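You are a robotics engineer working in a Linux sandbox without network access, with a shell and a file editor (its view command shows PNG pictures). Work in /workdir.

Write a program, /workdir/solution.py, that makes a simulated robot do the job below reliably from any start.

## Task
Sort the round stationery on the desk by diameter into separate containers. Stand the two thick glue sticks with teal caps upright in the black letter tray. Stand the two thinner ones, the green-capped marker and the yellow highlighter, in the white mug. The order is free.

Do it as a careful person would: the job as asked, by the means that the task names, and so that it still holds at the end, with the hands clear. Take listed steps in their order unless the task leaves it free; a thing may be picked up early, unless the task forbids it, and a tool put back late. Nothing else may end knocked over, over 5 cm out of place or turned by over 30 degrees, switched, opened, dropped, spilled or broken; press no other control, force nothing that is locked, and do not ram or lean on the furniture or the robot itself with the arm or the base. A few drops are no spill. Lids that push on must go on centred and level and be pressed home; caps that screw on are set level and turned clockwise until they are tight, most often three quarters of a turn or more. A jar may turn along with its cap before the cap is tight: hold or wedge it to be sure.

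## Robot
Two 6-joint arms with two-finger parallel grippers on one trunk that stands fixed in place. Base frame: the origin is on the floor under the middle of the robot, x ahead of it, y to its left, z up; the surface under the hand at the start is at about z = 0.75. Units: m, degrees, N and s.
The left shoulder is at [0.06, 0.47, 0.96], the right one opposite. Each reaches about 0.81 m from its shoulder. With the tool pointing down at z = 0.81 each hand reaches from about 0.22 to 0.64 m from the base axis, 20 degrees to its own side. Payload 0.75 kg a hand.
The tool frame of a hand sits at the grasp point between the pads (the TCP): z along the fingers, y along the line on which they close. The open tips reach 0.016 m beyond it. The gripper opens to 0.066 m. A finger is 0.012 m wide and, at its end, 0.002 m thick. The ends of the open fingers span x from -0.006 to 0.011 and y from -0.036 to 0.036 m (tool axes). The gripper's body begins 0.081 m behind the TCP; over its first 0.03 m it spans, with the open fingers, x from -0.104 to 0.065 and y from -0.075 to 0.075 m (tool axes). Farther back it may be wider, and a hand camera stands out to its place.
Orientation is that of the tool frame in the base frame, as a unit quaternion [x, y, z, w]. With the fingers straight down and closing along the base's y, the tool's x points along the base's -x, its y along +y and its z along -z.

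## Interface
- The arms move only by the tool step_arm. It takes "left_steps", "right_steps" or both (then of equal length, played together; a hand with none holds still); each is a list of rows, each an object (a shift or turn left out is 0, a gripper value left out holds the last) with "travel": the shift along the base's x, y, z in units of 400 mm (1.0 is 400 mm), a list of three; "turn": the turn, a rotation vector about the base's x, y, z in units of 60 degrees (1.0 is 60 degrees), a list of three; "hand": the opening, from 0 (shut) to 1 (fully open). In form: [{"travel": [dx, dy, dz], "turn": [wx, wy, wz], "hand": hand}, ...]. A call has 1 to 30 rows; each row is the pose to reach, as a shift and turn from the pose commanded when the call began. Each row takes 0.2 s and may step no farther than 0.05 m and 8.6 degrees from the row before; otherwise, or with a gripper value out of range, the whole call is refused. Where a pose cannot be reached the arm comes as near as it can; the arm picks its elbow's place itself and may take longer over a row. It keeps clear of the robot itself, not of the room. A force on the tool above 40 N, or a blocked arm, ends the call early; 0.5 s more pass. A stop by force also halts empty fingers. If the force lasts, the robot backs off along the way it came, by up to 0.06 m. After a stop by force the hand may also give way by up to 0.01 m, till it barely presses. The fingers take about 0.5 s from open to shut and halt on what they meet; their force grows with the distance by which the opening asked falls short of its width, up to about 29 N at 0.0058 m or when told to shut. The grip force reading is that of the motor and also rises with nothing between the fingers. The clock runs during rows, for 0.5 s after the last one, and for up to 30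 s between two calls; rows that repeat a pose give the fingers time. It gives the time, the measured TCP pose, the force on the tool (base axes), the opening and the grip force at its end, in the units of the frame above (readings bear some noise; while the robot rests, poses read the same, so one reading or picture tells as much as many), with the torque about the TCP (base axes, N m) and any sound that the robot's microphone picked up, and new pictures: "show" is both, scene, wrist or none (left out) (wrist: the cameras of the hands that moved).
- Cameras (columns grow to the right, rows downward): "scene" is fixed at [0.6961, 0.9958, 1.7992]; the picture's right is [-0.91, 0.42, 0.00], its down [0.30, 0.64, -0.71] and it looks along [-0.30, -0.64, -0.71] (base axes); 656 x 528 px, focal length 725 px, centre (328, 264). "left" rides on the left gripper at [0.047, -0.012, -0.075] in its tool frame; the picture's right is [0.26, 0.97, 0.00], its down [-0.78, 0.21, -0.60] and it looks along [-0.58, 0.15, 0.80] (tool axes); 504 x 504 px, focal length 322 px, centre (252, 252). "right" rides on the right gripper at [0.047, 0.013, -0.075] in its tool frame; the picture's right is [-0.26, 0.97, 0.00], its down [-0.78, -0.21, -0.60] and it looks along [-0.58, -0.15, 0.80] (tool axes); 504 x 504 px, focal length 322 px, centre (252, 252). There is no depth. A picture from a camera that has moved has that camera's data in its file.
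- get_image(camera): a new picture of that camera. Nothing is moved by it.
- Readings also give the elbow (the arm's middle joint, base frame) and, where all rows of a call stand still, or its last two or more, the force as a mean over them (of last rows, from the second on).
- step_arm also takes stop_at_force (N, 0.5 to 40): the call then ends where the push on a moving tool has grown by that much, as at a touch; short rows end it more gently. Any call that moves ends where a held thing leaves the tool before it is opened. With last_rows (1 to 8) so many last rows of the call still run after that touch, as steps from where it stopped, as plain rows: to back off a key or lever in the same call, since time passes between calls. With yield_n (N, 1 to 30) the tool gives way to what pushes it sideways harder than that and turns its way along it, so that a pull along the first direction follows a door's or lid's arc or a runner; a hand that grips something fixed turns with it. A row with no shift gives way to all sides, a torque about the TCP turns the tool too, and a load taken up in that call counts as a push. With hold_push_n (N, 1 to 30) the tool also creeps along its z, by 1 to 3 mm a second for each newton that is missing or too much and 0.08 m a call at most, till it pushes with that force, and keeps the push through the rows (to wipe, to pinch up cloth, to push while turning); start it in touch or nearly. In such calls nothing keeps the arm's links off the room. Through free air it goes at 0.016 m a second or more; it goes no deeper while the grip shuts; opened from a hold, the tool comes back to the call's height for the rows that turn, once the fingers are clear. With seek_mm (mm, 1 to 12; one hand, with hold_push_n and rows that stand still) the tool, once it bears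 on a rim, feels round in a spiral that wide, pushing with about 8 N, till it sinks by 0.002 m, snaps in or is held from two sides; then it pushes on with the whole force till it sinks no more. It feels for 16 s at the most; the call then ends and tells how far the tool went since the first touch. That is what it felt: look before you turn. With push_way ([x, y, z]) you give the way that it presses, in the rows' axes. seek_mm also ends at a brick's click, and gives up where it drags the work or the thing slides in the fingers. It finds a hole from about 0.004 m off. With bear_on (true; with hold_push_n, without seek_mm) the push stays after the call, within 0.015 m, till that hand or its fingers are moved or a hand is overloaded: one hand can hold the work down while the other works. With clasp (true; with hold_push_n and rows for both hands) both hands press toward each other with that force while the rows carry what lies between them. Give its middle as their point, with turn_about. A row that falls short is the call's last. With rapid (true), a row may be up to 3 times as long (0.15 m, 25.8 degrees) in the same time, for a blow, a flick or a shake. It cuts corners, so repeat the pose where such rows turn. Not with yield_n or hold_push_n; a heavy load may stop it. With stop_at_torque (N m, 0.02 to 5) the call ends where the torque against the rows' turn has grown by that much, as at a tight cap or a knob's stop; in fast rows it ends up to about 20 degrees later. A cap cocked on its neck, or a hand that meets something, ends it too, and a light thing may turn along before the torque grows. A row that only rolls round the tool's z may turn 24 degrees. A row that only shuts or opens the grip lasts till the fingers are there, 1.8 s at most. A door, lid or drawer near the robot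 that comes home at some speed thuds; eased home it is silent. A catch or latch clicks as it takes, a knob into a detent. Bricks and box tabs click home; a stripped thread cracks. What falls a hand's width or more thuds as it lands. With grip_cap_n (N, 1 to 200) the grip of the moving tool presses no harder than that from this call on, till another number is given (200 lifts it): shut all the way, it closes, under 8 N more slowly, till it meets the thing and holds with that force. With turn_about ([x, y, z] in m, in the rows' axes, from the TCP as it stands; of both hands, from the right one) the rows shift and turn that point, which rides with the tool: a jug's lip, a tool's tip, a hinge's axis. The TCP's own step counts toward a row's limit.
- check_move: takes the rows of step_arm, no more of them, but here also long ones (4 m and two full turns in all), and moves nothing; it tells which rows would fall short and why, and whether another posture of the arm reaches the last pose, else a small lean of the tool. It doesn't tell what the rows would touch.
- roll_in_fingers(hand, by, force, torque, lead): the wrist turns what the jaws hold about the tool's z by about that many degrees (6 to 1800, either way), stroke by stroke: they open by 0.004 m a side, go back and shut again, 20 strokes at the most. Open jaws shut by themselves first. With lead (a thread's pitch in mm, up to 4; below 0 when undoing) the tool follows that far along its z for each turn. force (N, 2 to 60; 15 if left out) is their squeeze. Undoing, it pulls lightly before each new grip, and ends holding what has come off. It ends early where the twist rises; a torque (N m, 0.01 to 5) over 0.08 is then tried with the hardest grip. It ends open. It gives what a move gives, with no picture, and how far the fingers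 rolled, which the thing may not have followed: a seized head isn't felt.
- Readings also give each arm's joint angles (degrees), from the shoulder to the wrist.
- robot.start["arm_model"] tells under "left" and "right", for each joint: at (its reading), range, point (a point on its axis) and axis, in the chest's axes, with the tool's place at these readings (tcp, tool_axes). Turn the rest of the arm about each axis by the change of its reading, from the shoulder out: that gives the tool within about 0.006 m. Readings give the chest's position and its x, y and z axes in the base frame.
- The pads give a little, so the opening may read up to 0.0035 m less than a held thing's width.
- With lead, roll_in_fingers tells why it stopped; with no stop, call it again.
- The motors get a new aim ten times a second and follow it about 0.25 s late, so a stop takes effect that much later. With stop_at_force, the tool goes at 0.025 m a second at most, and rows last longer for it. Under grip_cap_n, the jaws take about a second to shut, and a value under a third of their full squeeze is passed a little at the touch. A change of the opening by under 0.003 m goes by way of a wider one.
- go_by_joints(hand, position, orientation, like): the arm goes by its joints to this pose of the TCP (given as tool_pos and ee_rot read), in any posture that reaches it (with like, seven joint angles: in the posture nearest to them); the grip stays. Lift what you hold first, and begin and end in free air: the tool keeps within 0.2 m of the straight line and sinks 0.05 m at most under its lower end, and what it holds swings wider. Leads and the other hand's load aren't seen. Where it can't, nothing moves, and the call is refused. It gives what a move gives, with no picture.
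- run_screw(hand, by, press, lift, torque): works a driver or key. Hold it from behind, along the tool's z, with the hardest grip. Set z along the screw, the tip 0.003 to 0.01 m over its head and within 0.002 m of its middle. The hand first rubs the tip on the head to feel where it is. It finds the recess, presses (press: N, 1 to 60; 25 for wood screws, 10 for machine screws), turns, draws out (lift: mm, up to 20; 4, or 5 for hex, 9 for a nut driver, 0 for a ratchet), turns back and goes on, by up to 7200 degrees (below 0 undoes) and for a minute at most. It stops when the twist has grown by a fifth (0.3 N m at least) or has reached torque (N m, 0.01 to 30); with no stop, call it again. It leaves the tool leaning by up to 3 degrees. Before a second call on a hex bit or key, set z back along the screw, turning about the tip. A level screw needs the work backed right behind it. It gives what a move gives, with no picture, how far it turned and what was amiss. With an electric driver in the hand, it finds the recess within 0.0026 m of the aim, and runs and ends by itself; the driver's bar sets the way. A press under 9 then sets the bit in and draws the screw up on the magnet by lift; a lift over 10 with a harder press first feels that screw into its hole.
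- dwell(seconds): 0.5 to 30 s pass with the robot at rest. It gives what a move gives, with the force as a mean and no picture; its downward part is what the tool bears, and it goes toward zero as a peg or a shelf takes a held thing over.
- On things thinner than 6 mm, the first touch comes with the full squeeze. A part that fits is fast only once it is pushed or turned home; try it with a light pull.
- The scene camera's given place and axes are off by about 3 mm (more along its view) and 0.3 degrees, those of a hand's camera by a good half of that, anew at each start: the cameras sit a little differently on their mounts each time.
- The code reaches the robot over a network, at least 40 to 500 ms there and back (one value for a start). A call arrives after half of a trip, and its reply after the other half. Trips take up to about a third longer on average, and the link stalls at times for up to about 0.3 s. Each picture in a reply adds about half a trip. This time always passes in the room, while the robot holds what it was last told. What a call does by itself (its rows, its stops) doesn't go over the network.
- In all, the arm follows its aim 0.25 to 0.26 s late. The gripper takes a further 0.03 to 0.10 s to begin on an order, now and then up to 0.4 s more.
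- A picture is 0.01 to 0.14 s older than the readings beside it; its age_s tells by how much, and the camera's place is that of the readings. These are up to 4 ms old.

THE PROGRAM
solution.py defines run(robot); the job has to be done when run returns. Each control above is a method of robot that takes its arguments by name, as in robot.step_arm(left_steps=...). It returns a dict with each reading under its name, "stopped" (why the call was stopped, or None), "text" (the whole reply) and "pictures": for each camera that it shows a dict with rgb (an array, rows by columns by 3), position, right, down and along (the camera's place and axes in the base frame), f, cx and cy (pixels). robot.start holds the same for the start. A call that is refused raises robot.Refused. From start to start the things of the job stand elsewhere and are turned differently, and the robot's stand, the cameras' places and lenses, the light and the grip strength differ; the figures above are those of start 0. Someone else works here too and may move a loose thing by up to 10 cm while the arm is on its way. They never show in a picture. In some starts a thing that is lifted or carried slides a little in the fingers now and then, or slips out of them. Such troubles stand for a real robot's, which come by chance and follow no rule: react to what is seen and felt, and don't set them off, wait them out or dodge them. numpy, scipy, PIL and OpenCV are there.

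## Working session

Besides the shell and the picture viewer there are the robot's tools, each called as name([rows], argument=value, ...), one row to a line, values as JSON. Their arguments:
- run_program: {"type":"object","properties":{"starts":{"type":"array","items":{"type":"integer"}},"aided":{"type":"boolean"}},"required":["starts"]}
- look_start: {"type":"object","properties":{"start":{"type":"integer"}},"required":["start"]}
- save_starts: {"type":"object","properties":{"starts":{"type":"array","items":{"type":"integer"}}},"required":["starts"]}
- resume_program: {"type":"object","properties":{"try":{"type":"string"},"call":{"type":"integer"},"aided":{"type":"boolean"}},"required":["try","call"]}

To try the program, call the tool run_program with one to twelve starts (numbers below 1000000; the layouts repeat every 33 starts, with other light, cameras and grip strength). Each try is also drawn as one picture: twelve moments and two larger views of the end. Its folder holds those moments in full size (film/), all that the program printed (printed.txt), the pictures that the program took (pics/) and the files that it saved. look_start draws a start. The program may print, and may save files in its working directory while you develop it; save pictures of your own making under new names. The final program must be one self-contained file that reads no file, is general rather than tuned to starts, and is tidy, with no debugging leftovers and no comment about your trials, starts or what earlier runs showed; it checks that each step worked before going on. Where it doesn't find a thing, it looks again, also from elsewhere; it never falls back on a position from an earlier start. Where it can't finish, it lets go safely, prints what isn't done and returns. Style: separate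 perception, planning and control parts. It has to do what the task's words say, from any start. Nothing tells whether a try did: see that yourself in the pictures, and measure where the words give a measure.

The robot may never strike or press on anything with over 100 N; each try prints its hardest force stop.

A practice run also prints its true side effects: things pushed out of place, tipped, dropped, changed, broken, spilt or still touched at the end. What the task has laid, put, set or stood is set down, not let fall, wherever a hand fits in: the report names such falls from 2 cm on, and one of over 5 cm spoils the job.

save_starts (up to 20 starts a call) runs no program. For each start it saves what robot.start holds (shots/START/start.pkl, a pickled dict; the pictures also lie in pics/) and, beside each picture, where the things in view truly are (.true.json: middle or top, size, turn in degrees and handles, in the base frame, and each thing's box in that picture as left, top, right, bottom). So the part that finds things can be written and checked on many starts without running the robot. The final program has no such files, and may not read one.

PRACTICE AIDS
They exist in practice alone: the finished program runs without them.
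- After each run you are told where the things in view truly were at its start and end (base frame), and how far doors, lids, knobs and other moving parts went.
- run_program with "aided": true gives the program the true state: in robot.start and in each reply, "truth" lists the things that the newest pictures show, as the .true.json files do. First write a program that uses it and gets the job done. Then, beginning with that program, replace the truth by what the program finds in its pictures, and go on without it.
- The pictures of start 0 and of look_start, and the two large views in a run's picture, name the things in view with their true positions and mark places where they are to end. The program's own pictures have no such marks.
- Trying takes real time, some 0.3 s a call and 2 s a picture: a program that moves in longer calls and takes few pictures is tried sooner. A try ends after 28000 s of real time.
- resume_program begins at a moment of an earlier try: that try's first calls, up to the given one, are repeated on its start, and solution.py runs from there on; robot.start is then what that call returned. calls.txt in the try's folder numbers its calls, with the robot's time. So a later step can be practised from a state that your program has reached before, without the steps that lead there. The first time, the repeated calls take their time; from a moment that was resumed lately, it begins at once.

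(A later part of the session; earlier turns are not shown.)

```bash
cd /workdir; sed -n 1,470p solution.py
```

```text
"""Sorts round stationery: the glue sticks into the letter tray, the two pens into the mug.

Perception fits the things' outlines to all three cameras, and thereby also finds the arms' true postures.
Planning chooses a hand, a grasp, a place and a route that keep clear of everything.
Control moves the soft arms there. The job ties these together, checks each step and plans anew after a setback.
"""

from dataclasses import dataclass

import cv2
import numpy as np
from numpy.linalg import inv, norm
from scipy.sparse.csgraph import dijkstra
from scipy.spatial.transform import Rotation

DESK = 0.75
UP = np.array([0.0, 0.0, 1.0])
DEG = np.pi / 180
MM = 0.001
FULL_OPENING = 0.066
SIDES = "left", "right"


def other(side):
    return SIDES[side == "left"]


# ---------------------------------------------------------------- geometry

def turn(axis, angle):
    """Rotation matrices about the x (0), y (1) or z (2) axis."""
    angle = np.asarray(angle, float)
    i, j = ((1, 2), (2, 0), (0, 1))[axis]
    R = np.zeros(angle.shape + (3, 3))
    R[..., axis, axis] = 1
    R[..., i, i] = R[..., j, j] = np.cos(angle)
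    R[..., j, i] = np.sin(angle)
    R[..., i, j] = -np.sin(angle)
    return R


def pose(R=np.eye(3), p=(0, 0, 0)):
    R, p = np.asarray(R, float), np.asarray(p, float)
    T = np.zeros(np.broadcast_shapes(R.shape[:-2], p.shape[:-1]) + (4, 4))
    T[..., :3, :3], T[..., :3, 3], T[..., 3, 3] = R, p, 1
    return T


def shifted(T, by):
    return pose(T[..., :3, :3], T[..., :3, 3] + by)


def twisted(T, twist):
    """T turned about its own origin by twist[:3] and shifted by twist[3:]."""
    return pose(Rotation.from_rotvec(twist[:3]).as_matrix() @ T[:3, :3], T[:3, 3] + twist[3:])


def twist_between(A, B):
    return np.r_[Rotation.from_matrix(B[:3, :3] @ A[:3, :3].T).as_rotvec(), B[:3, 3] - A[:3, 3]]


def carry(T, points):
    return points @ np.swapaxes(T[..., :3, :3], -1, -2) + T[..., None, :3, 3]


def unit(v):
    return v / np.maximum(norm(v, axis=-1, keepdims=True), 1e-12)


def heading(angle):
    angle = np.asarray(angle, float)
    return np.stack([np.cos(angle), np.sin(angle), np.zeros_like(angle)], -1)


def lying(yaw):
    """Orientation whose z axis is level and points along yaw."""
    return turn(2, yaw) @ turn(1, np.pi / 2)


def box_distance(points, low, high):
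    out = np.maximum(np.asarray(low) - points, points - np.asarray(high))
    return norm(np.maximum(out, 0), axis=-1) + np.minimum(out.max(-1), 0)


def tube_distance(points, inner, outer, low, high):
    radial = np.hypot(points[..., 0], points[..., 1])
    return box_distance(np.stack([radial, points[..., 2]], -1), (inner, low), (outer, high))


class Chain:
    """Kinematics of one arm, and its outline as a set of balls."""

    LIMITS = np.radians([[-175, 175], [-104, 70], [2, 178], [-175, 175], [-105, 126], [-175, 175]])
    UPPER_ARM = np.array([0.05955, 0, 0.3])
    FOREARM, HAND = 0.3, 0.2
    # In mm, tool axes: a finger's (x values, y beyond the pad, z, radius), the body's (x, y, z, radius).
    FINGER = [((0, 5), 1.5, 13.5, 2.5), ((-4, 6), 5, 0, 5.5), ((-9, 8), 9, -15, 8),
              ((-13, 10), 13, -32, 11), ((-19, 0, 19), 15, -52, 12), ((-9, 9), 15, -68, 13)]
    BODY = [(k * (18 - abs(y) / 7), y, -90, 16) for y in (-61, -42, -22, 22, 42, 61) for k in (1, -1)] + [
        (-5, 0, -118, 38), (-80, 11, -112, 28), (-80, -11, -112, 28), (-52, 0, -122, 18),
        (53, 13, -81, 16), (32, 10, -86, 12), (0, 0, -160, 36), (0, 0, -200, 40)]

    def __init__(self, side, model, chest):
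        self.side = side
        self.sign = 1 if side == "right" else -1
        self.shoulder = np.add(chest, model["point"][1])

    def frames(self, q):
        """Poses of the six joints' frames, and of the tool."""
        q = np.asarray(q, float)
        R, p, out = np.eye(3), self.shoulder, []
        reach = {1: self.UPPER_ARM, 2: (0, 0, self.FOREARM), 5: (0, 0, self.HAND)}
        for j, axis in enumerate((2, 1, 1, 2, 1, 2)):
            R = R @ turn(axis, q[..., j] * (self.sign if axis == 2 else 1))
            out.append(pose(R, p))
            p = p + R @ reach.get(j, (0, 0, 0))
        return out + [pose(R, p)]

    def tool(self, q):
        return self.frames(q)[-1]

    def jacobian(self, q):
        """The tool's twist for a unit turn of each joint (6 x 6)."""
        *joints, tool = self.frames(q)
        axes = [F[:3, k] * (self.sign if k == 2 else 1) for F, k in zip(joints, (2, 1, 1, 2, 1, 2))]
        return np.array([np.r_[a, np.cross(a, tool[:3, 3] - F[:3, 3])] for a, F in zip(axes, joints)]).T

    def gravity(self, q):
        """Torque (N m) that each joint needs to bear the arm's weight."""
        frames = self.frames(q)
        masses = [(1, 0.79, self.UPPER_ARM / 2), (2, 0.73, (0, 0, 0.21)), (5, 0.72, (-0.012, 0, 0.1))]
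        torque = np.zeros(6)
        for link, mass, middle in masses:
            at = carry(frames[link], np.array([middle], float))[0]
            for j, k in enumerate((2, 1, 1, 2, 1, 2)[:link + 1]):
                axis = frames[j][:3, k] * (self.sign if k == 2 else 1)
                torque[j] += 9.81 * mass * np.cross(axis, at - frames[j][:3, 3])[2]
        return torque

    def postures(self, T, margin=0.08):
        """Both wrist solutions for the tool poses T, and which of them the arm can take."""
        R = T[..., :3, :3]
        wrist = T[..., :3, 3] - self.HAND * R[..., 2] - self.shoulder
        waist = np.arctan2(wrist[..., 1], wrist[..., 0])
        out, upper = np.hypot(wrist[..., 0], wrist[..., 1]), norm(self.UPPER_ARM)
        offset = np.arctan2(self.UPPER_ARM[0], self.UPPER_ARM[2])
        cosine = (out ** 2 + wrist[..., 2] ** 2 - upper ** 2 - self.FOREARM ** 2) / (2 * upper * self.FOREARM)
        bend = np.arccos(np.clip(cosine, -1, 1))
        lean = np.arctan2(out, wrist[..., 2]) - np.arctan2(
            self.FOREARM * np.sin(bend), upper + self.FOREARM * np.cos(bend))
        M = np.swapaxes(turn(2, waist) @ turn(1, lean + bend), -1, -2) @ R
        q = np.stack([np.stack([
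            self.sign * waist, lean - offset, bend + offset,
            self.sign * np.arctan2(f * M[..., 1, 2], f * M[..., 0, 2]),
            f * np.arccos(np.clip(M[..., 2, 2], -1, 1)),
            self.sign * np.arctan2(f * M[..., 2, 1], -f * M[..., 2, 0])], -1) for f in (1, -1)], -2)
        inside = (q > self.LIMITS[:, 0] + margin) & (q < self.LIMITS[:, 1] - margin)
        return q, inside.all(-1) & (abs(cosine) < 1 - margin)[..., None]

    def hand_balls(self, opening):
        """Middles (tool frame) and radii of the balls that cover the hand; the fingers come first."""
        fingers = [(x, k * (opening * 500 + y), z, r) for xs, y, z, r in self.FINGER for x in xs for k in (1, -1)]
        body = [(x, y * self.sign, z, r) for x, y, z, r in self.BODY]
        balls = np.array(fingers + body) / 1000
        return balls[:, :3], balls[:, 3]

    def link_balls(self, q):
        """Middles and radii of the balls that cover the forearm and the upper arm."""
        frames = self.frames(q)
        elbow, wrist = frames[2][..., None, :3, 3], frames[4][..., None, :3, 3]
        part = np.linspace(0, 1, 7)[1:, None]
        middles = np.concatenate([wrist + part * (elbow - wrist), elbow + part[:4] * (self.shoulder - elbow)], -2)
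        return middles, np.full(10, 0.038)

    def balls(self, q, opening):
        (hand, hand_radii), (links, link_radii) = self.hand_balls(opening), self.link_balls(q)
        return np.concatenate([carry(self.tool(q), hand), links], -2), np.r_[hand_radii, link_radii]


# ---------------------------------------------------------------- perception: the things' shapes
#
# Each shape gives its distance field (for occlusion and for planning) and its outline as seen from an eye.
# An outline is one row per mark: place (3), tangent (3), outward direction (3), bulge, ridge width.
# A mark of width 0 is a step down in the shape's colour channel, one of width EITHER a step up or down,
# any other is a ridge of that width.
# Each shape also tells: the channel in which it shows and its contrast there, how far its true outline may lie
# from the model's (slack), what share of its marks show in a clear view (clean), whether it is round about its z,
# and how far above its origin a camera should aim (focus).

EITHER = -1.0


def marks(place, tangent, outward, bulge=0.0, width=0.0):
    rows = np.zeros((len(place), 11))
    rows[:, :3], rows[:, 3:6], rows[:, 6:9], rows[:, 9], rows[:, 10] = place, tangent, outward, bulge, width
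    return rows


def line_marks(a, b, outward, spacing, width=0.0):
    a, b = np.asarray(a, float), np.asarray(b, float)
    count = max(int(norm(b - a) / spacing), 2)
    return marks(a + ((np.arange(count) + 0.5) / count)[:, None] * (b - a), unit(b - a), outward, 0, width)


def ring_marks(radius, z, angles, outward=None, bulge=0.0, width=0.0):
    radial = heading(angles)
    return marks(radius * radial + z * UP, np.cross(UP, radial), radial if outward is None else outward, bulge, width)


def box_outline(low, high, eye, spacing, inset=0.0):
    """The edges of a box that part a face turned toward the eye from one turned away."""
    corners, rows = np.array([low, high], float), []
    for k in range(3):
        i, j = (k + 1) % 3, (k + 2) % 3
        for a, b in ((0, 0), (0, 1), (1, 0), (1, 1)):
            if ((eye[i] > corners[a, i]) == bool(a)) != ((eye[j] > corners[b, j]) == bool(b)):
                ends, outward = corners.copy(), np.zeros(3)
                ends[:, i], ends[:, j] = corners[a, i], corners[b, j]
                ends[:, k] += inset, -inset
                outward[[i, j]] = 2 * a - 1, 2 * b - 1
                if ends[1, k] > ends[0, k]:
                    rows.append(line_marks(ends[0], ends[1], outward, spacing))
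    return np.vstack(rows) if rows else np.zeros((0, 11))


@dataclass
class Rod:
    """A pen or glue stick: origin in its middle, z toward its cap."""
    length: float
    radius: float
    channel: str
    contrast: float
    bands: tuple            # coloured stretches from the foot: (from, to, radius)
    rounding: float         # of the cap's edge
    stripes: tuple = ()     # thin coloured rings that show only from near by: (at, width)
    can_stand: bool = False
    slack, clean, is_round, focus = 0.4 * MM, 0.86, True, 0.02

    def distance(self, points):
        return tube_distance(points, -1, self.radius, -self.length / 2, self.length / 2)

    def outline(self, eye):
        facing, off_axis, rows = np.arctan2(eye[1], eye[0]), np.hypot(eye[0], eye[1]), []
        spread = np.arccos(min(self.radius / max(off_axis, 1e-9), 1))
        near = facing + np.linspace(-0.7, 0.7, 7) * spread
        far = facing + np.pi + np.linspace(-0.7, 0.7, 7) * (np.pi - spread)
        for start, end, radius in self.bands:
            low, high = start - self.length / 2, end - self.length / 2
            top = end >= self.length
            for side in heading([facing - spread, facing + spread]):
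                rows.append(line_marks(radius * side + (low + MM) * UP,
                                       radius * side + (high - MM - top * self.rounding) * UP, side, 4 * MM))
            for z, way, is_end, bulge in ((low, -1, start <= 0, 0), (high, 1, top, top * self.rounding)):
                face_seen = is_end and (eye[2] - z) * way > 0
                rows.append(ring_marks(radius - bulge, z - bulge, far if face_seen else near,
                                       None if face_seen else way * UP, bulge))
        if off_axis > 4.5 * (eye @ eye):
            rows += [ring_marks(self.radius, at - self.length / 2, near, UP, 0, width) for at, width in self.stripes]
        return np.vstack(rows)

    def rests(self):
        """The ways it can rest on a level surface."""
        standing = [pose(p=self.length / 2 * UP)] if self.can_stand else []
        return standing + [pose(lying(yaw), self.radius * UP) for yaw in np.arange(0, 360, 10) * DEG]

    def balls(self):
        """Middles and radii of balls that fill it from end to end."""
        z = np.linspace(-1, 1, 12) * (self.length / 2 - self.radius)
        return z[:, None] * UP, np.full(12, self.radius)


class Mug:
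    """Origin in the middle of its foot. The handle may be at any of the yaws that pictures have not ruled out."""
    channel, contrast, slack, clean, is_round, focus = "light", 0.06, 0.4 * MM, 0.75, True, 0.09
    radius, inner, height, floor = 0.0395, 0.035, 0.0955, 0.010
    YAWS = np.arange(0, 360, 5) * DEG
    HANDLE = np.array([(47, 81), (52, 82), (57, 81), (61, 79), (65, 76), (68, 71), (71, 65), (72, 58), (72, 52),
                       (71, 46), (69, 40), (66, 35), (62, 30), (58, 25), (54, 22), (50, 19), (46, 17)]) * MM

    def __init__(self):
        self.weigh_handle(np.zeros(len(self.YAWS)))

    def weigh_handle(self, evidence):
        self.evidence = evidence
        possible = self.YAWS[evidence > evidence.max() - 8]
        self.to_handle = np.arccos(np.cos(self.YAWS[:, None] - possible).max(1))

    def distance(self, points):
        radial, yaw = np.hypot(points[..., 0], points[..., 1]), np.arctan2(points[..., 1], points[..., 0])
        aside = np.interp(yaw, self.YAWS, self.to_handle, period=2 * np.pi)
        beside = np.stack([radial * np.cos(aside), radial * np.sin(aside), points[..., 2]], -1)
        return np.min([tube_distance(points, self.inner, self.radius, 0, self.height),
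                       tube_distance(points, -1, self.radius, 0, self.floor),
                       box_distance(beside, (0.05, 0, 0.025), (0.068, 0, 0.077)) - 0.010], 0)

    def outline(self, eye):
        return ring_marks(0.038, 0.0952, np.arange(0, 360, 7.5) * DEG, width=0.0035)

    def rests(self):
        return [pose()]

    def leans(self, rod):
        """Poses of a rod that stands in the mug and leans on its rim."""
        poses = []
        for yaw in np.arange(0, 360, 15) * DEG:
            for foot in np.array([-1, -0.3, 0.4]) * (self.inner - rod.radius):
                lean = np.arctan2(self.inner - rod.radius - foot, self.height - self.floor)
                R = turn(2, yaw) @ turn(1, lean)
                middle = foot * heading(yaw) + (self.floor + rod.radius * np.sin(lean)) * UP + R[:, 2] * rod.length / 2
                poses += [pose(R, middle), pose(R @ turn(1, np.pi), middle)]
        return poses


class Tray:
    """Origin under the middle of its floor; the long sides run along y, and the front at -y is open."""
    channel, contrast, slack, clean, is_round, focus = "dark", 0.4, 4 * MM, 0.75, False, 0.03
    half, height, floor, gap = np.array([0.1245, 0.1695]), 0.065, 0.004, 0.095

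    def distance(self, points):
        rim = box_distance(points[..., :2], -self.half, self.half)
        return box_distance(np.stack([rim, points[..., 2]], -1), (-0.004, 0), (0.003, self.height))

    def outline(self, eye):
        rows = []
        for outward in heading(np.array([0, 90, 180, 270]) * DEG):
            along, top = np.cross(UP, outward), (self.height - MM) * UP
            out, aside = abs(outward[:2]) @ self.half, (abs(along[:2]) @ self.half - 0.01) * along
            rim, foot, is_near = (out + 0.0015) * outward, (out - 0.002) * outward, eye @ outward > out
            if outward[1] > -0.5:
                edges = [(rim + top - aside, rim + top + aside, is_near)]
            else:
                gap, sill = self.gap * along, foot + 0.005 * UP
                edges = [(foot + k * gap + 0.012 * UP, rim + k * gap + top, True) for k in (1, -1)]
                edges += [(rim + k * gap + top, rim + k * aside + top, True) for k in (1, -1)]
                edges += [] if is_near else [(sill - gap, sill + gap, True)]
            edges += [(foot - aside, foot + aside, False)] if is_near else []
            rows += [line_marks(a, b, outward + UP * (not is_near), 0.01, EITHER * either) for a, b, either in edges]
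        return np.vstack(rows)

    def rests(self):
        return [pose(turn(2, yaw)) for yaw in np.arange(0, 360, 6) * DEG]


class Monitor:
    """Origin on the desk under the screen's near edge; x runs along the screen, y is the way it faces."""
    channel, contrast, slack, clean, is_round, focus = "dark", 0.4, 4 * MM, 0.6, False, 0.15
    panel = (0.003, -0.015, 0.109), (0.53, -0.002, 0.403)
    behind = [((0.10, -0.10, 0), (0.42, 0, 0.40)), ((0.13, -0.15, 0), (0.42, 0.11, 0.04)),
              ((0.13, -0.42, 0), (0.75, -0.10, 0.55))]

    def distance(self, points):
        return np.min([box_distance(points, *box) for box in [self.panel] + self.behind], 0)

    def outline(self, eye):
        rows = box_outline(*self.panel, eye, 0.01, 0.004)
        return rows[rows[:, 0] < 0.2]

    def rests(self):
        return [pose(turn(2, yaw)) for yaw in np.arange(-12, 13, 4) * DEG]


GLUE_STICK = Rod(0.097, 0.012, "teal", 0.15, ((0.0598, 0.097, 0.0117),), 0.0022, ((0.018, 0.003),), can_stand=True)
MARKER = Rod(0.135, 0.009, "green", 0.12, ((0.0, 0.0071, 0.0079), (0.0885, 0.135, 0.0083)), 0.0033)
HIGHLIGHTER = Rod(0.122, 0.0083, "yellow", 0.25, ((0.0086, 0.0769, 0.0076), (0.0804, 0.122, 0.0081)), 0.003)


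# ---------------------------------------------------------------- perception: pictures

def told_pose(data):
    axes = np.array([data["right"], data["down"], data["along"]]).T
    return pose(Rotation.from_matrix(axes).as_matrix(), data["position"])


class Picture:
    """One picture, split into the colour channels in which the things stand out."""

    FINGER = np.array([(x, y, z) for xs, ys, z in [((-4, 9), (-2, 4), 18), ((-26, 24), (1, 25), -32),
                                                   ((-33, 34), (1, 28), -50), ((-25, 25), (1, 28), -70)]
                       for x in xs for y in ys]) * MM

    def __init__(self, camera, data):
        self.camera = camera
        self.T = self.told = told_pose(data)
        self.f, self.centre = data["f"], np.array([data["cx"], data["cy"]]) - 0.5
        rgb = cv2.GaussianBlur(np.asarray(data["rgb"], np.float32), (0, 0), 0.7)
        self.size = np.array(rgb.shape[1::-1])
        r, g, b = np.moveaxis(rgb / self.white(rgb), -1, 0)
        light = (r + g + b) / 3
        self.channels = {
            "light": np.minimum(np.minimum(r, g), b),
            "dark": -np.log(light + 0.2),
            "teal": np.maximum(np.minimum(g, b) - r - 0.6 * abs(g - b), 0),
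            "green": np.maximum(g - np.maximum(r, b) - 0.6 * abs(r - b), 0),
            "yellow": np.maximum(np.minimum(r, g) - b - abs(r - 1.1 * g), 0)}
        self.bright = np.maximum(np.maximum(r, g), b)
        self.usable = np.ones(light.shape, np.float32)
        self.arm_depth = np.full(light.shape, 9, np.float32)
        self.blurred = {}

    @staticmethod
    def white(rgb):
        """The desk's colour: the median of the bright pixels that have little colour."""
        pixels = rgb[::4, ::4].reshape(-1, 3)
        plain = pixels[pixels.min(1) >= 0.6 * pixels.max(1)]
        level = plain.sum(1)
        return np.maximum(np.median(plain[level >= 0.65 * np.percentile(level, 97)], 0), 1).astype(np.float32)

    def project(self, points):
        """Pixels and depths of points in the base frame."""
        local = (points - self.T[:3, 3]) @ self.T[:3, :3]
        return self.f * local[..., :2] / np.maximum(local[..., 2:], 5 * MM) + self.centre, local[..., 2]

    def rays(self, pixels):
        flat = (np.asarray(pixels, float) - self.centre) / self.f
        return np.concatenate([flat, np.ones_like(flat[..., :1])], -1) @ self.T[:3, :3].T

    def blank_robot(self, balls, fingers=None):
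        """Notes where the arms (balls) and this hand's fingers (tool, opening) are; black pixels there are unusable."""
        mask = np.zeros(self.usable.shape, np.uint8)
        middles, radii = (np.concatenate(parts) for parts in zip(*balls))
        pixels, depths = self.project(middles)
        for k in np.argsort(-depths)[:np.sum(depths > 0.06)]:
            centre, scale = pixels[k].astype(int).tolist(), self.f / depths[k]
            cv2.circle(mask, centre, int(scale * (radii[k] + 0.02)), 1, -1)
            cv2.circle(self.arm_depth, centre, int(scale * (radii[k] + 0.008)), depths[k], -1)
        if fingers is not None:
            tool, opening = fingers
            for way in (1, -1):
                corners = (self.FINGER + (0, opening / 2, 0)) * (1, way, 1)
                local = carry(inv(self.told) @ tool, corners)
                pixels = self.f * local[:, :2] / np.maximum(local[:, 2:], 3 * MM) + self.centre
                cv2.fillConvexPoly(mask, cv2.convexHull(pixels.astype(np.int32)), 1)
            mask = cv2.dilate(mask, np.ones((9, 9), np.uint8))
        self.usable = 1 - cv2.dilate(mask & (self.bright < 0.33), np.ones((5, 5), np.uint8)).astype(np.float32)

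    @staticmethod
    def read(image, pixels, outside=None):
        """The image's values at these pixels; beyond its border, the nearest value or else outside."""
        flat = pixels.reshape(-1, pixels.shape[-2], 2).astype(np.float32)
        border = cv2.BORDER_REPLICATE if outside is None else cv2.BORDER_CONSTANT
        parts = [cv2.remap(image, part, None, cv2.INTER_LINEAR, borderMode=border, borderValue=outside or 0)
                 for part in np.array_split(flat, len(flat) // 30000 + 1)]
        return np.concatenate(parts).reshape(pixels.shape[:-1] + image.shape[2:])

    def response(self, shape, pixels, normals, widths, blur=0):
        """How strongly marks show at these pixels (1 is a clear mark), and whether they are in view."""
        if (shape.channel, blur) not in self.blurred:
            plain = self.channels[shape.channel]
            self.blurred[shape.channel, blur] = cv2.GaussianBlur(plain, (0, 0), blur) if blur else plain
        image = self.blurred[shape.channel, blur]
        step = normals * np.hypot(np.maximum(widths, 1.5), 1.5 * blur)[..., None]
        inner, outer = self.read(image, pixels - step), self.read(image, pixels + step)
        strength = np.where(widths < 0, abs(inner - outer), inner - outer)
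        if np.any(widths > 0):
            strength = np.where(widths > 0, self.read(image, pixels) - (inner + outer) / 2, strength)
        return strength / shape.contrast, self.read(self.usable, pixels, outside=0) > 0.99


class Outline:
    """A shape's marks at one pose, as they fall into one picture."""

    def __init__(self, picture, shape, T, hidden=None):
        self.picture, self.shape = picture, shape
        eye = picture.T[:3, 3]
        rows = shape.outline((eye - T[:3, 3]) @ T[:3, :3])
        places = carry(T, rows[:, :3])
        pixels, depths = picture.project(places)
        tangents, outwards = (picture.project(places + 1e-4 * ways @ T[:3, :3].T)[0] - pixels
                              for ways in (rows[:, 3:6], rows[:, 6:9]))
        normals = unit(tangents[:, ::-1] * (1, -1))
```

```bash
cd /workdir; sed -n 470,900p solution.py
```

```text
        normals = unit(tangents[:, ::-1] * (1, -1))
        normals *= np.where(np.sum(normals * outwards, 1, keepdims=True) < 0, -1, 1)
        self.count = len(rows)
        keep = (depths > 0.03) & np.all(abs(pixels - picture.centre) < 0.5 * picture.size + 80, 1)
        if hidden is not None and keep.any():
            keep[keep] = ~hidden(places[keep], eye)
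        self.places, self.normals, self.depths = places[keep], normals[keep], depths[keep]
        self.scale = picture.f / self.depths
        self.bulge = self.normals * (rows[keep, 9] * self.scale)[:, None]
        self.pixels, self.widths = pixels[keep] + self.bulge, rows[keep, 10] * self.scale

    def motion(self, pivot):
        """The marks' pixel shift for a unit twist of the shape about pivot (marks x 2 x 6)."""
        R, flat = self.picture.T[:3, :3], (self.pixels - self.picture.centre) / self.picture.f
        slope = (R.T[:2] - flat[:, :, None] * R[:, 2]) * self.scale[:, None, None]
        return np.concatenate([np.cross((self.places - pivot)[:, None], slope), slope], -1)

    def score(self, pixels, blur):
        """Summed evidence for each set of mark positions; a mark in view that does not show counts against it."""
        strength, seen = self.picture.response(self.shape, pixels, self.normals, self.widths, blur)
        return np.sum(seen * (np.tanh(strength * (1 + 0.3 * blur)) - 0.15), -1)

    def measure(self, reach):
        """For each mark: how far along its normal it shows best, whether it shows, whether it is in view."""
        if not len(self.pixels):
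            return np.zeros(0), np.zeros(0, bool), np.zeros(0, bool)
        offsets = np.arange(-reach - 0.5, reach + 0.75, 0.5)
        strength, seen = self.picture.response(
            self.shape, self.pixels + offsets[:, None, None] * self.normals, self.normals, self.widths)
        before, at, after = strength[:-2], strength[1:-1], strength[2:]
        peaks = np.where((at >= before) & (at > after) & seen[1:-1], at, 0)
        nearness = 1 - 0.5 * (offsets[1:-1, None] / reach) ** 2
        best = np.argmax(np.minimum(peaks, 2) * nearness, 0), np.arange(len(self.pixels))
        curve = np.minimum(before[best] - 2 * at[best] + after[best], -1e-9)
        fine = np.clip(0.5 * (before[best] - after[best]) / curve, -0.5, 0.5)
        is_clear = self.depths < self.picture.read(self.picture.arm_depth, self.pixels)
        return offsets[1:-1][best[0]] + 0.5 * fine, peaks[best] > 0.35, seen[len(offsets) // 2] & is_clear


def anneal(score, size, spread, rng, finest=1.0):
    """The draw from a standard normal law that scores best; a draw of 1 moves things by spread pixels."""
    draws, width = np.zeros((1, size)), 1.2
    while width * spread > finest:
        count = 1500 if len(draws) == 1 and spread > 8 else 400
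        draws = np.vstack([draws, draws[np.arange(count) % len(draws)] + width * rng.normal(size=(count, size))])
        scores = score(draws, int(np.clip(width * spread / 5, 0, 6))) - 0.25 * np.sum(draws ** 2, 1)
        draws, width = draws[np.argsort(-scores)[:16]], 0.45 * width
    return draws[0]


def best_twist(outlines, pivot, covariance, rng):
    """The common twist about pivot, drawn from covariance, at which the outlines show best."""
    root = np.linalg.cholesky(covariance + 1e-12 * np.eye(6))
    motions = [outline.motion(pivot) @ root for outline in outlines]

    def score(draws, blur):
        return sum(outline.score(outline.pixels + (draws @ motion.reshape(-1, 6).T).reshape(len(draws), -1, 2), blur)
                   for outline, motion in zip(outlines, motions))

    return root @ anneal(score, 6, np.sqrt(np.mean(np.sum(np.concatenate(motions) ** 2, (1, 2)))), rng)


class Match:
    """A shape fitted to a picture, starting from the pose T whose uncertainty is covariance."""

    def __init__(self, picture, shape, T, covariance, hidden, rng):
        self.picture, self.T = picture, T
        self.shown = self.missed = self.share = 0
        outline = Outline(picture, shape, T, hidden)
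        if len(outline.pixels) < 8:
            return
        twist = best_twist([outline], T[:3, 3], covariance, rng)
        stiffness = inv(covariance + 1e-12 * np.eye(6))
        for reach in (5, 3, 2):
            self.T = twisted(T, twist)
            outline = Outline(picture, shape, self.T, hidden)
            offsets, found, seen = outline.measure(reach)
            if found.sum() < 6:
                self.missed = int(seen.sum())
                return
            slopes = np.einsum("ni,nij->nj", outline.normals, outline.motion(self.T[:3, 3]))
            noise, step = np.hypot(0.6, shape.slack * outline.scale), np.zeros(6)
            for limit in (3 * reach, 2 * reach, 4):
                trust = np.clip(1 - ((offsets - slopes @ step) / (limit * noise)) ** 2, 0, 1) ** 2
                weights = found * trust / noise ** 2 * min(1, 15 / found.sum())
                step = np.linalg.solve(stiffness + slopes.T * weights @ slopes,
                                       slopes.T @ (weights * offsets) - stiffness @ twist)
            twist = twist + step
        good = found & (abs(offsets - slopes @ step) < 2 * noise)
        self.local = carry(inv(self.T), outline.places[good])
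        self.normals, self.weights = outline.normals[good], weights[good]
        self.pixels = (outline.pixels - outline.bulge + offsets[:, None] * outline.normals)[good]
        self.T = twisted(T, twist)
        self.shown, self.missed = int(good.sum()), int((seen & ~good).sum())
        self.share = self.shown / outline.count

    @property
    def quality(self):
        return self.shown / max(self.shown + self.missed, 1)

    def equations(self, T, pivot):
        """Weighted slopes (for a twist about pivot) and misses of the marks, were the shape at T."""
        places, picture = carry(T, self.local), self.picture
        pixels, depths = picture.project(places)
        R, flat = picture.T[:3, :3], (pixels - picture.centre) / picture.f
        slope = self.normals @ R.T[:2] - np.sum(self.normals * flat, 1)[:, None] * R[:, 2]
        slope *= (picture.f / depths)[:, None]
        root = np.sqrt(self.weights)
        return (np.hstack([np.cross(places - pivot, slope), slope]) * root[:, None],
                np.sum(self.normals * (self.pixels - pixels), 1) * root)


class Imprint:
    """The edges of colour and print on a held rod, as its hand sees them. Later pictures tell how it has slid."""

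    SLIDE = np.array([9 * DEG, 5 * MM, 5 * MM])     # the usual turn about the tool's y, and shifts along its x and z
    PADS = np.array([0.0025, 0, 0.008])

    def __init__(self, picture, shape, held, mount):
        self.shape, self.mount = shape, mount
        pixels = np.mgrid[0:picture.size[0]:2, 0:picture.size[1]:2].T
        rays = np.dstack([(pixels - picture.centre) / picture.f, np.ones(pixels.shape[:2])]) @ mount[:3, :3].T
        depths, gaps = np.full(rays.shape[:2], 0.03), np.ones(rays.shape[:2])
        nearest = depths
        for _ in range(50):
            gap = shape.distance(carry(inv(held), mount[:3, 3] + depths[..., None] * rays))
            nearest, gaps = np.where(gap < gaps, depths, nearest), np.minimum(gap, gaps)
            depths = depths + np.where(gap > 0.2 * MM, np.maximum(gap, MM), 0)
        edges = self.edges_in(picture)[::2, ::2]
        keep = (gaps < 2.5 * MM) & (norm(edges, axis=-1) * picture.usable[::2, ::2] > 0.5)
        self.points, self.edges = mount[:3, 3] + nearest[keep, None] * rays[keep], edges[keep]

    def edges_in(self, picture):
        """Steps in the rod's colour, and in brightness either way (at twice their angle), each 1 at most."""
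        def steps(image, faint):
            down, right = np.gradient(cv2.GaussianBlur(image, (0, 0), 1))
            return (right + 1j * down) / np.hypot(np.hypot(right, down), faint)

        tint = picture.channels[self.shape.channel] / (picture.bright + 0.15)
        colour = steps(np.tanh(tint / self.shape.contrast), 0.15)
        light = steps(np.log(picture.channels["light"] + 0.05), 0.04) ** 2
        return np.dstack([colour.real, colour.imag, light.real, light.imag]).astype(np.float32)

    def motion(self, slides):
        R = turn(1, slides[..., 0])
        return pose(R, self.PADS - R @ self.PADS + np.insert(slides[..., 1:], 1, 0, -1))

    def slide(self, picture, hidden, rng):
        """The rod's motion in the tool's frame and its covariance (turn, x, z); None if it is not seen to have slid."""
        seen = ~hidden(carry(picture.T @ inv(self.mount), self.points), picture.T[:3, 3])
        if seen.sum() < 40 + 0.6 * len(seen):
            return None
        points, edges, image = self.points[seen], self.edges[seen], self.edges_in(picture)

        def pixels(draws):
            local = carry(inv(self.mount) @ self.motion(draws * self.SLIDE), points)
            return picture.f * local[..., :2] / np.maximum(local[..., 2:], 5 * MM) + picture.centre

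        def score(draws, blur):
            found = Picture.read(cv2.GaussianBlur(image, (0, 0), blur + 0.1), pixels(draws), outside=0)
            return 12 * (1 + 0.4 * blur) * np.sum(found * edges, (1, 2)) / np.sum(edges ** 2)

        draw = anneal(score, 3, 30, rng, finest=0.3)
        stayed, slid = score(np.array([np.zeros(3), draw]), 0)
        shifts = (pixels(draw + 0.01 * np.eye(3)) - pixels(draw)) / 0.01
        across = heading(np.arctan2(edges[:, 3], edges[:, 2]) / 2)[:, :2]
        slopes = np.sum(shifts * across, -1) * norm(edges[:, 2:], axis=1)
        covariance = inv(slopes @ slopes.T * 6 / len(points) + np.eye(3)) * np.outer(self.SLIDE, self.SLIDE)
        return (self.motion(draw * self.SLIDE), covariance) if slid - draw @ draw / 4 > max(stayed + 1.2, 3.5) else None


def occlusion(distance):
    """Turns a distance field into a test of which points it hides from an eye."""
    def hidden(points, eye):
        ways, lengths = unit(eye - points), norm(eye - points, axis=1)
        gone, hit = np.full(len(points), 2 * MM), np.zeros(len(points), bool)
        active = np.arange(len(points))
        for _ in range(30):
            gap = distance(points[active] + gone[active, None] * ways[active])
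            hit[active] = gap < 0.7 * MM
            gone[active] += np.maximum(gap, 2 * MM)
            active = active[~hit[active] & (gone[active] < lengths[active])]
            if not len(active):
                break
        return hit
    return hidden


def handle_evidence(picture, mug, T, hidden):
    """For each yaw: how well a handle there fits the picture. Smooth pixels speak against it."""
    eye, radial = picture.T[:3, 3], heading(mug.YAWS)[:, None]
    places = T[:3, 3] + radial * mug.HANDLE[:, :1] + UP * mug.HANDLE[:, 1:]
    tangents = unit(np.gradient(places, axis=1))
    across, sideways = unit(np.cross(tangents, places - eye)), np.cross(UP, radial)
    half = np.hypot(0.0065 * np.sum(across * sideways, -1), 0.0043 * np.sum(across * np.cross(tangents, sideways), -1))
    pixels, depths = picture.project(places)
    seen = (depths > 0.05) & (picture.read(picture.usable, pixels, outside=0) > 0.99)
    seen[seen] = ~hidden(places[seen], eye)
    edges = []
    for way in (1, -1):
        side = picture.project(places + way * half[..., None] * across)[0]
        normals = unit(side - pixels)
        levels = picture.read(picture.channels["light"], side + np.arange(-2, 3)[:, None, None, None] * normals)
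        edges.append(abs(levels[2:] - levels[:-2]).max(0))
    return np.sum(seen * (np.tanh(np.sqrt(edges[0] * edges[1]) / 0.04) - 0.5), 1)


def colour_spots(picture, shape):
    """The middle and the area (pixels) of each patch that has this rod's colour."""
    mask = (picture.channels[shape.channel] > 0.55 * shape.contrast).astype(np.uint8)
    _, _, stats, middles = cv2.connectedComponentsWithStats(mask)
    return [(middle, area) for middle, area in zip(middles[1:], stats[1:, cv2.CC_STAT_AREA]) if area >= 15]


def sweep(picture, shape, anchors, half, step, count):
    """The few poses that show best when each anchor pose is shifted over a level grid."""
    steps = np.arange(-half, half + step / 2, step)
    shifts = np.stack(np.meshgrid(steps, steps, [0.0]), -1).reshape(-1, 3)
    found = []
    for T in anchors:
        outline = Outline(picture, shape, T)
        if len(outline.pixels) >= 8:
            pixels = picture.project(outline.places + shifts[:, None])[0] + outline.bulge
            scores = outline.score(pixels, int(np.clip(0.35 * step * np.median(outline.scale), 0, 6)))
            found.append((scores.max() / outline.count, shifted(T, shifts[scores.argmax()])))
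    best = []
    for score, T in sorted(found, key=lambda entry: -entry[0]):
        if score > 0.05 and len(best) < count and all(
                norm(T[:3, 3] - B[:3, 3]) > 0.01 + 4 * step or np.sum(T[:3, :3] * B[:3, :3]) < 2.8 for B in best):
            best.append(T)
    return best


# ---------------------------------------------------------------- perception: where everything is

def about(origin, pivot):
    """Matrix that restates a twist about origin as one about pivot."""
    A = np.eye(6)
    A[3:, :3] = np.cross(np.eye(3), pivot - origin).T
    return A


class Frame:
    """A pose to be estimated: in the base frame, or in the tool frame of the hand that carries it."""

    def __init__(self, slot, T=None, hand=None):
        self.slot, self.T, self.hand = slice(slot, slot + 6), T, hand


class Thing(Frame):
    def __init__(self, slot, name, shape):
        super().__init__(slot)
        self.name, self.shape = name, shape
        self.witnesses = ()     # the cameras that confirmed it at the last look
        self.eyes = {}          # for each camera: from where its picture was last used
        self.imprint = None     # while it is held: how it looks from the hand
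        self.last_seen = None   # while it is lost: where it last stood

    @property
    def is_settled(self):
        """Whether two cameras have agreed on its place."""
        return self.T is not None and len(self.eyes) > 1


class Belief:
    """Kalman filter over the arms' joint offsets, the cameras' mounts and the poses of the things."""

    ARM_ERROR = np.r_[np.array([1.0, 0.3, 0.3, 2.8, 2.0, 2.8]) * DEG, [3.5 * MM] * 3]
    ARM_DRIFT = np.r_[np.array([0.05, 0.05, 0.05, 0.15, 0.15, 0.15]) * DEG, [0.5 * MM] * 3]
    HAND_CAMERA, SCENE_CAMERA = np.repeat([0.2 * DEG, 1.5 * MM], 3), np.repeat([0.35 * DEG, 4 * MM], 3)

    def __init__(self, start, shapes):
        self.chains = {side: Chain(side, start["arm_model"][side], start["chest position"]) for side in SIDES}
        self.joints, self.told, self.openings, self.squeezes, self.forces = {}, {}, {}, {}, {}
        self.arm_slots = {"left": slice(0, 9), "right": slice(9, 18)}
        self.arm_errors = np.zeros(18)
        self.things = [Thing(36 + 6 * k, name, shape) for k, (name, shape) in enumerate(shapes)]
        self.P = np.diag(np.r_[self.ARM_ERROR, self.ARM_ERROR, self.HAND_CAMERA, self.HAND_CAMERA,
                               self.SCENE_CAMERA, np.zeros(6 * len(shapes))] ** 2)
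        self.read(start)
        self.cameras = {side: Frame(18 + 6 * k, inv(self.told[side]) @ told_pose(start["pictures"][side]), side)
                        for k, side in enumerate(SIDES)}
        self.cameras["scene"] = Frame(30, told_pose(start["pictures"]["scene"]))
        self.frames = list(self.cameras.values()) + self.things

    def read(self, reply):
        """Takes in the readings. An arm's errors drift a little as it moves."""
        for side, slot in self.arm_slots.items():
            joints = np.radians(np.delete(reply[side + "_joint angles"], 2))
            self.P[slot, slot] += np.diag(self.ARM_DRIFT ** 2) * abs(joints - self.joints.get(side, joints)).max()
            self.joints[side], self.openings[side] = joints, reply[side + "_width"]
            self.squeezes[side], self.forces[side] = reply[side + "_grasp_force"], reply[side + "_contact_force"]
            self.told[side] = pose(Rotation.from_quat(reply[side + "_ee_rot"]).as_matrix(), reply[side + "_tool_pos"])

    def offsets(self, side):
        return self.arm_errors[self.arm_slots[side]][:6]

    def shift(self, side):
        return self.arm_errors[self.arm_slots[side]][6:]

    def posture(self, side):
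        return self.joints[side] + self.offsets(side)

    def tool(self, side):
        """The tool's true pose."""
        true, read = self.chains[side].tool([self.posture(side), self.joints[side]])
        return shifted(true, self.shift(side)) @ inv(read) @ self.told[side]

    def where(self, frame):
        return self.tool(frame.hand) @ frame.T if frame.hand else frame.T

    def slopes(self, frame, pivot):
        """The frame's twist about pivot for a unit change of each state."""
        J, tool = np.zeros((6, len(self.P))), np.eye(4)
        if frame.hand:
            tool = self.tool(frame.hand)
            joints = self.chains[frame.hand].jacobian(self.posture(frame.hand))
            J[:, self.arm_slots[frame.hand]] = np.hstack([about(tool[:3, 3], pivot) @ joints, np.eye(6)[:, 3:]])
        J[:, frame.slot] = about((tool @ frame.T)[:3, 3], pivot) @ np.kron(np.eye(2), tool[:3, :3])
        return J

    def seen_by(self, camera, thing):
        """Slopes of the thing's pose, as that camera sees it."""
        pivot = self.where(thing)[:3, 3]
        return self.slopes(thing, pivot) - self.slopes(self.cameras[camera], pivot)

    def aim(self, picture):
        picture.T = self.where(self.cameras[picture.camera])

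    def place(self, thing, T, spread, hand=None):
        """Starts a thing afresh at T, uncertain by spread (degrees about x, y and z, then mm along them)."""
        free = np.eye(6)
        free[:3, :3] -= thing.shape.is_round * np.outer(T[:3, 2], T[:3, 2])
        self.P[thing.slot], self.P[:, thing.slot] = 0, 0
        self.P[thing.slot, thing.slot] = free @ np.diag(spread * np.repeat([DEG, MM], 3)) ** 2 @ free
        thing.T, thing.hand, thing.eyes, thing.imprint = T, hand, {}, None

    def distrust(self, side):
        """Forgets what is known of an arm's errors, so that all that its camera shows is taken in anew."""
        slot = self.arm_slots[side]
        self.P[slot, slot] += np.diag(self.ARM_ERROR ** 2)
        for thing in self.things:
            thing.eyes = {camera: 0 if camera == side else eye for camera, eye in thing.eyes.items()}

    def equations(self, picture, thing, match):
        """A match as six equations for the states: their slopes, their misses and the misses' inverse covariance."""
        T = self.where(thing)
        slopes, misses = match.equations(T, T[:3, 3])
        basis, slopes = np.linalg.qr(slopes)
        A = slopes @ self.seen_by(picture.camera, thing)
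        return A, basis.T @ misses, inv(A @ self.P @ A.T + np.eye(len(A)))

    def surprise(self, picture, thing, match):
        """How far a match is from what was expected (chi squared)."""
        _, misses, weights = self.equations(picture, thing, match)
        return misses @ weights @ misses

    def fuse(self, picture, thing, match):
        """Corrects all states by one match. A thing whose model is rough corrects only its own pose."""
        total, may_change = np.zeros(len(self.P)), np.full(len(self.P), thing.shape.slack < MM)
        may_change[thing.slot] = True
        for _ in range(3):
            A, misses, weights = self.equations(picture, thing, match)
            gain = may_change[:, None] * (self.P @ A.T @ weights)
            step = gain @ (misses + A @ total) - total
            total += step
            self.arm_errors = self.arm_errors + step[:18]
            for frame in self.frames:
                if frame.T is not None:
                    frame.T = twisted(frame.T, step[frame.slot])
            self.aim(picture)
        kept = np.eye(len(self.P)) - gain @ A
        self.P = kept @ self.P @ kept.T + gain @ gain.T

    def save(self):
        return self.P.copy(), self.arm_errors, [dict(vars(frame)) for frame in self.frames]

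    def restore(self, saved):
        self.P, self.arm_errors = saved[0].copy(), saved[1]
        for frame, fields in zip(self.frames, saved[2]):
            vars(frame).update(fields)

    def distance(self, points, without=()):
        """Distance from points to the nearest known thing."""
        gaps = [thing.shape.distance(carry(inv(self.where(thing)), points))
                for thing in self.things if thing.T is not None and thing not in without]
        return np.min(gaps, 0) if gaps else np.ones(points.shape[:-1])

    def arm_balls(self, side):
        middles, radii = self.chains[side].balls(self.posture(side), self.openings[side])
        return middles + self.shift(side), radii


class World(Belief):
    """Keeps the belief in line with the pictures, and finds things anew that are not where they were."""

    AREA = np.array([[0.17, -0.62], [0.80, 0.68]])
    LEAST_SQUEEZE = 8.0
    # Spreads (degrees, mm) of a thing that rests on a level surface, that leans on something, that is held.
    RESTING, LOOSE, GRIPPED = (0.3, 0.3, 6, 8, 8, 0.4), (9, 9, 9, 7, 7, 6), (1, 1.5, 1, 1.5, 1, 1.5)

    def __init__(self, start):
        super().__init__(start, [("mug", Mug()), ("marker", MARKER), ("highlighter", HIGHLIGHTER),
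                                 ("first glue stick", GLUE_STICK), ("second glue stick", GLUE_STICK),
                                 ("letter tray", Tray()), ("monitor", Monitor())])
        self.mug, self.marker, self.highlighter, *self.sticks, self.tray, self.monitor = self.things
        self.rng = np.random.default_rng(0)
        self.handle_weighed_at = np.zeros(3)

    def held(self, side):
        return next((thing for thing in self.things if thing.hand == side), None)

    def is_gripping(self, rod, side):
        """Whether the fingers squeeze something that is thick enough to be the rod."""
        return self.openings[side] > rod.shape.radius and self.squeezes[side] > self.LEAST_SQUEEZE

    def grasp(self, rod, side):
        """Notes that the pads have closed on the rod, which centres it between them."""
        T = inv(self.tool(side)) @ rod.T
        self.place(rod, pose(turn(1, np.arctan2(T[0, 2], T[2, 2])), T[:3, 3] * (1, 0, 1)), self.GRIPPED, side)

    def release(self, rod):
        """Notes that the rod was let go: it comes to rest upright or flat, or else leans on something."""
        T = self.where(rod)
        rest = max(rod.shape.rests(), key=lambda rest: rest[:3, 2] @ T[:3, 2])
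        rest = shifted(rest, (T[0, 3], T[1, 3], self.level(T[:3, 3])))
        rests = rest[:3, 2] @ T[:3, 2] > 0.99 and abs(rest[2, 3] - T[2, 3]) < 0.006
        self.place(rod, *((rest, self.RESTING) if rests else (T, self.LOOSE)))
        rod.witnesses = ()

    def lose(self, thing):
```

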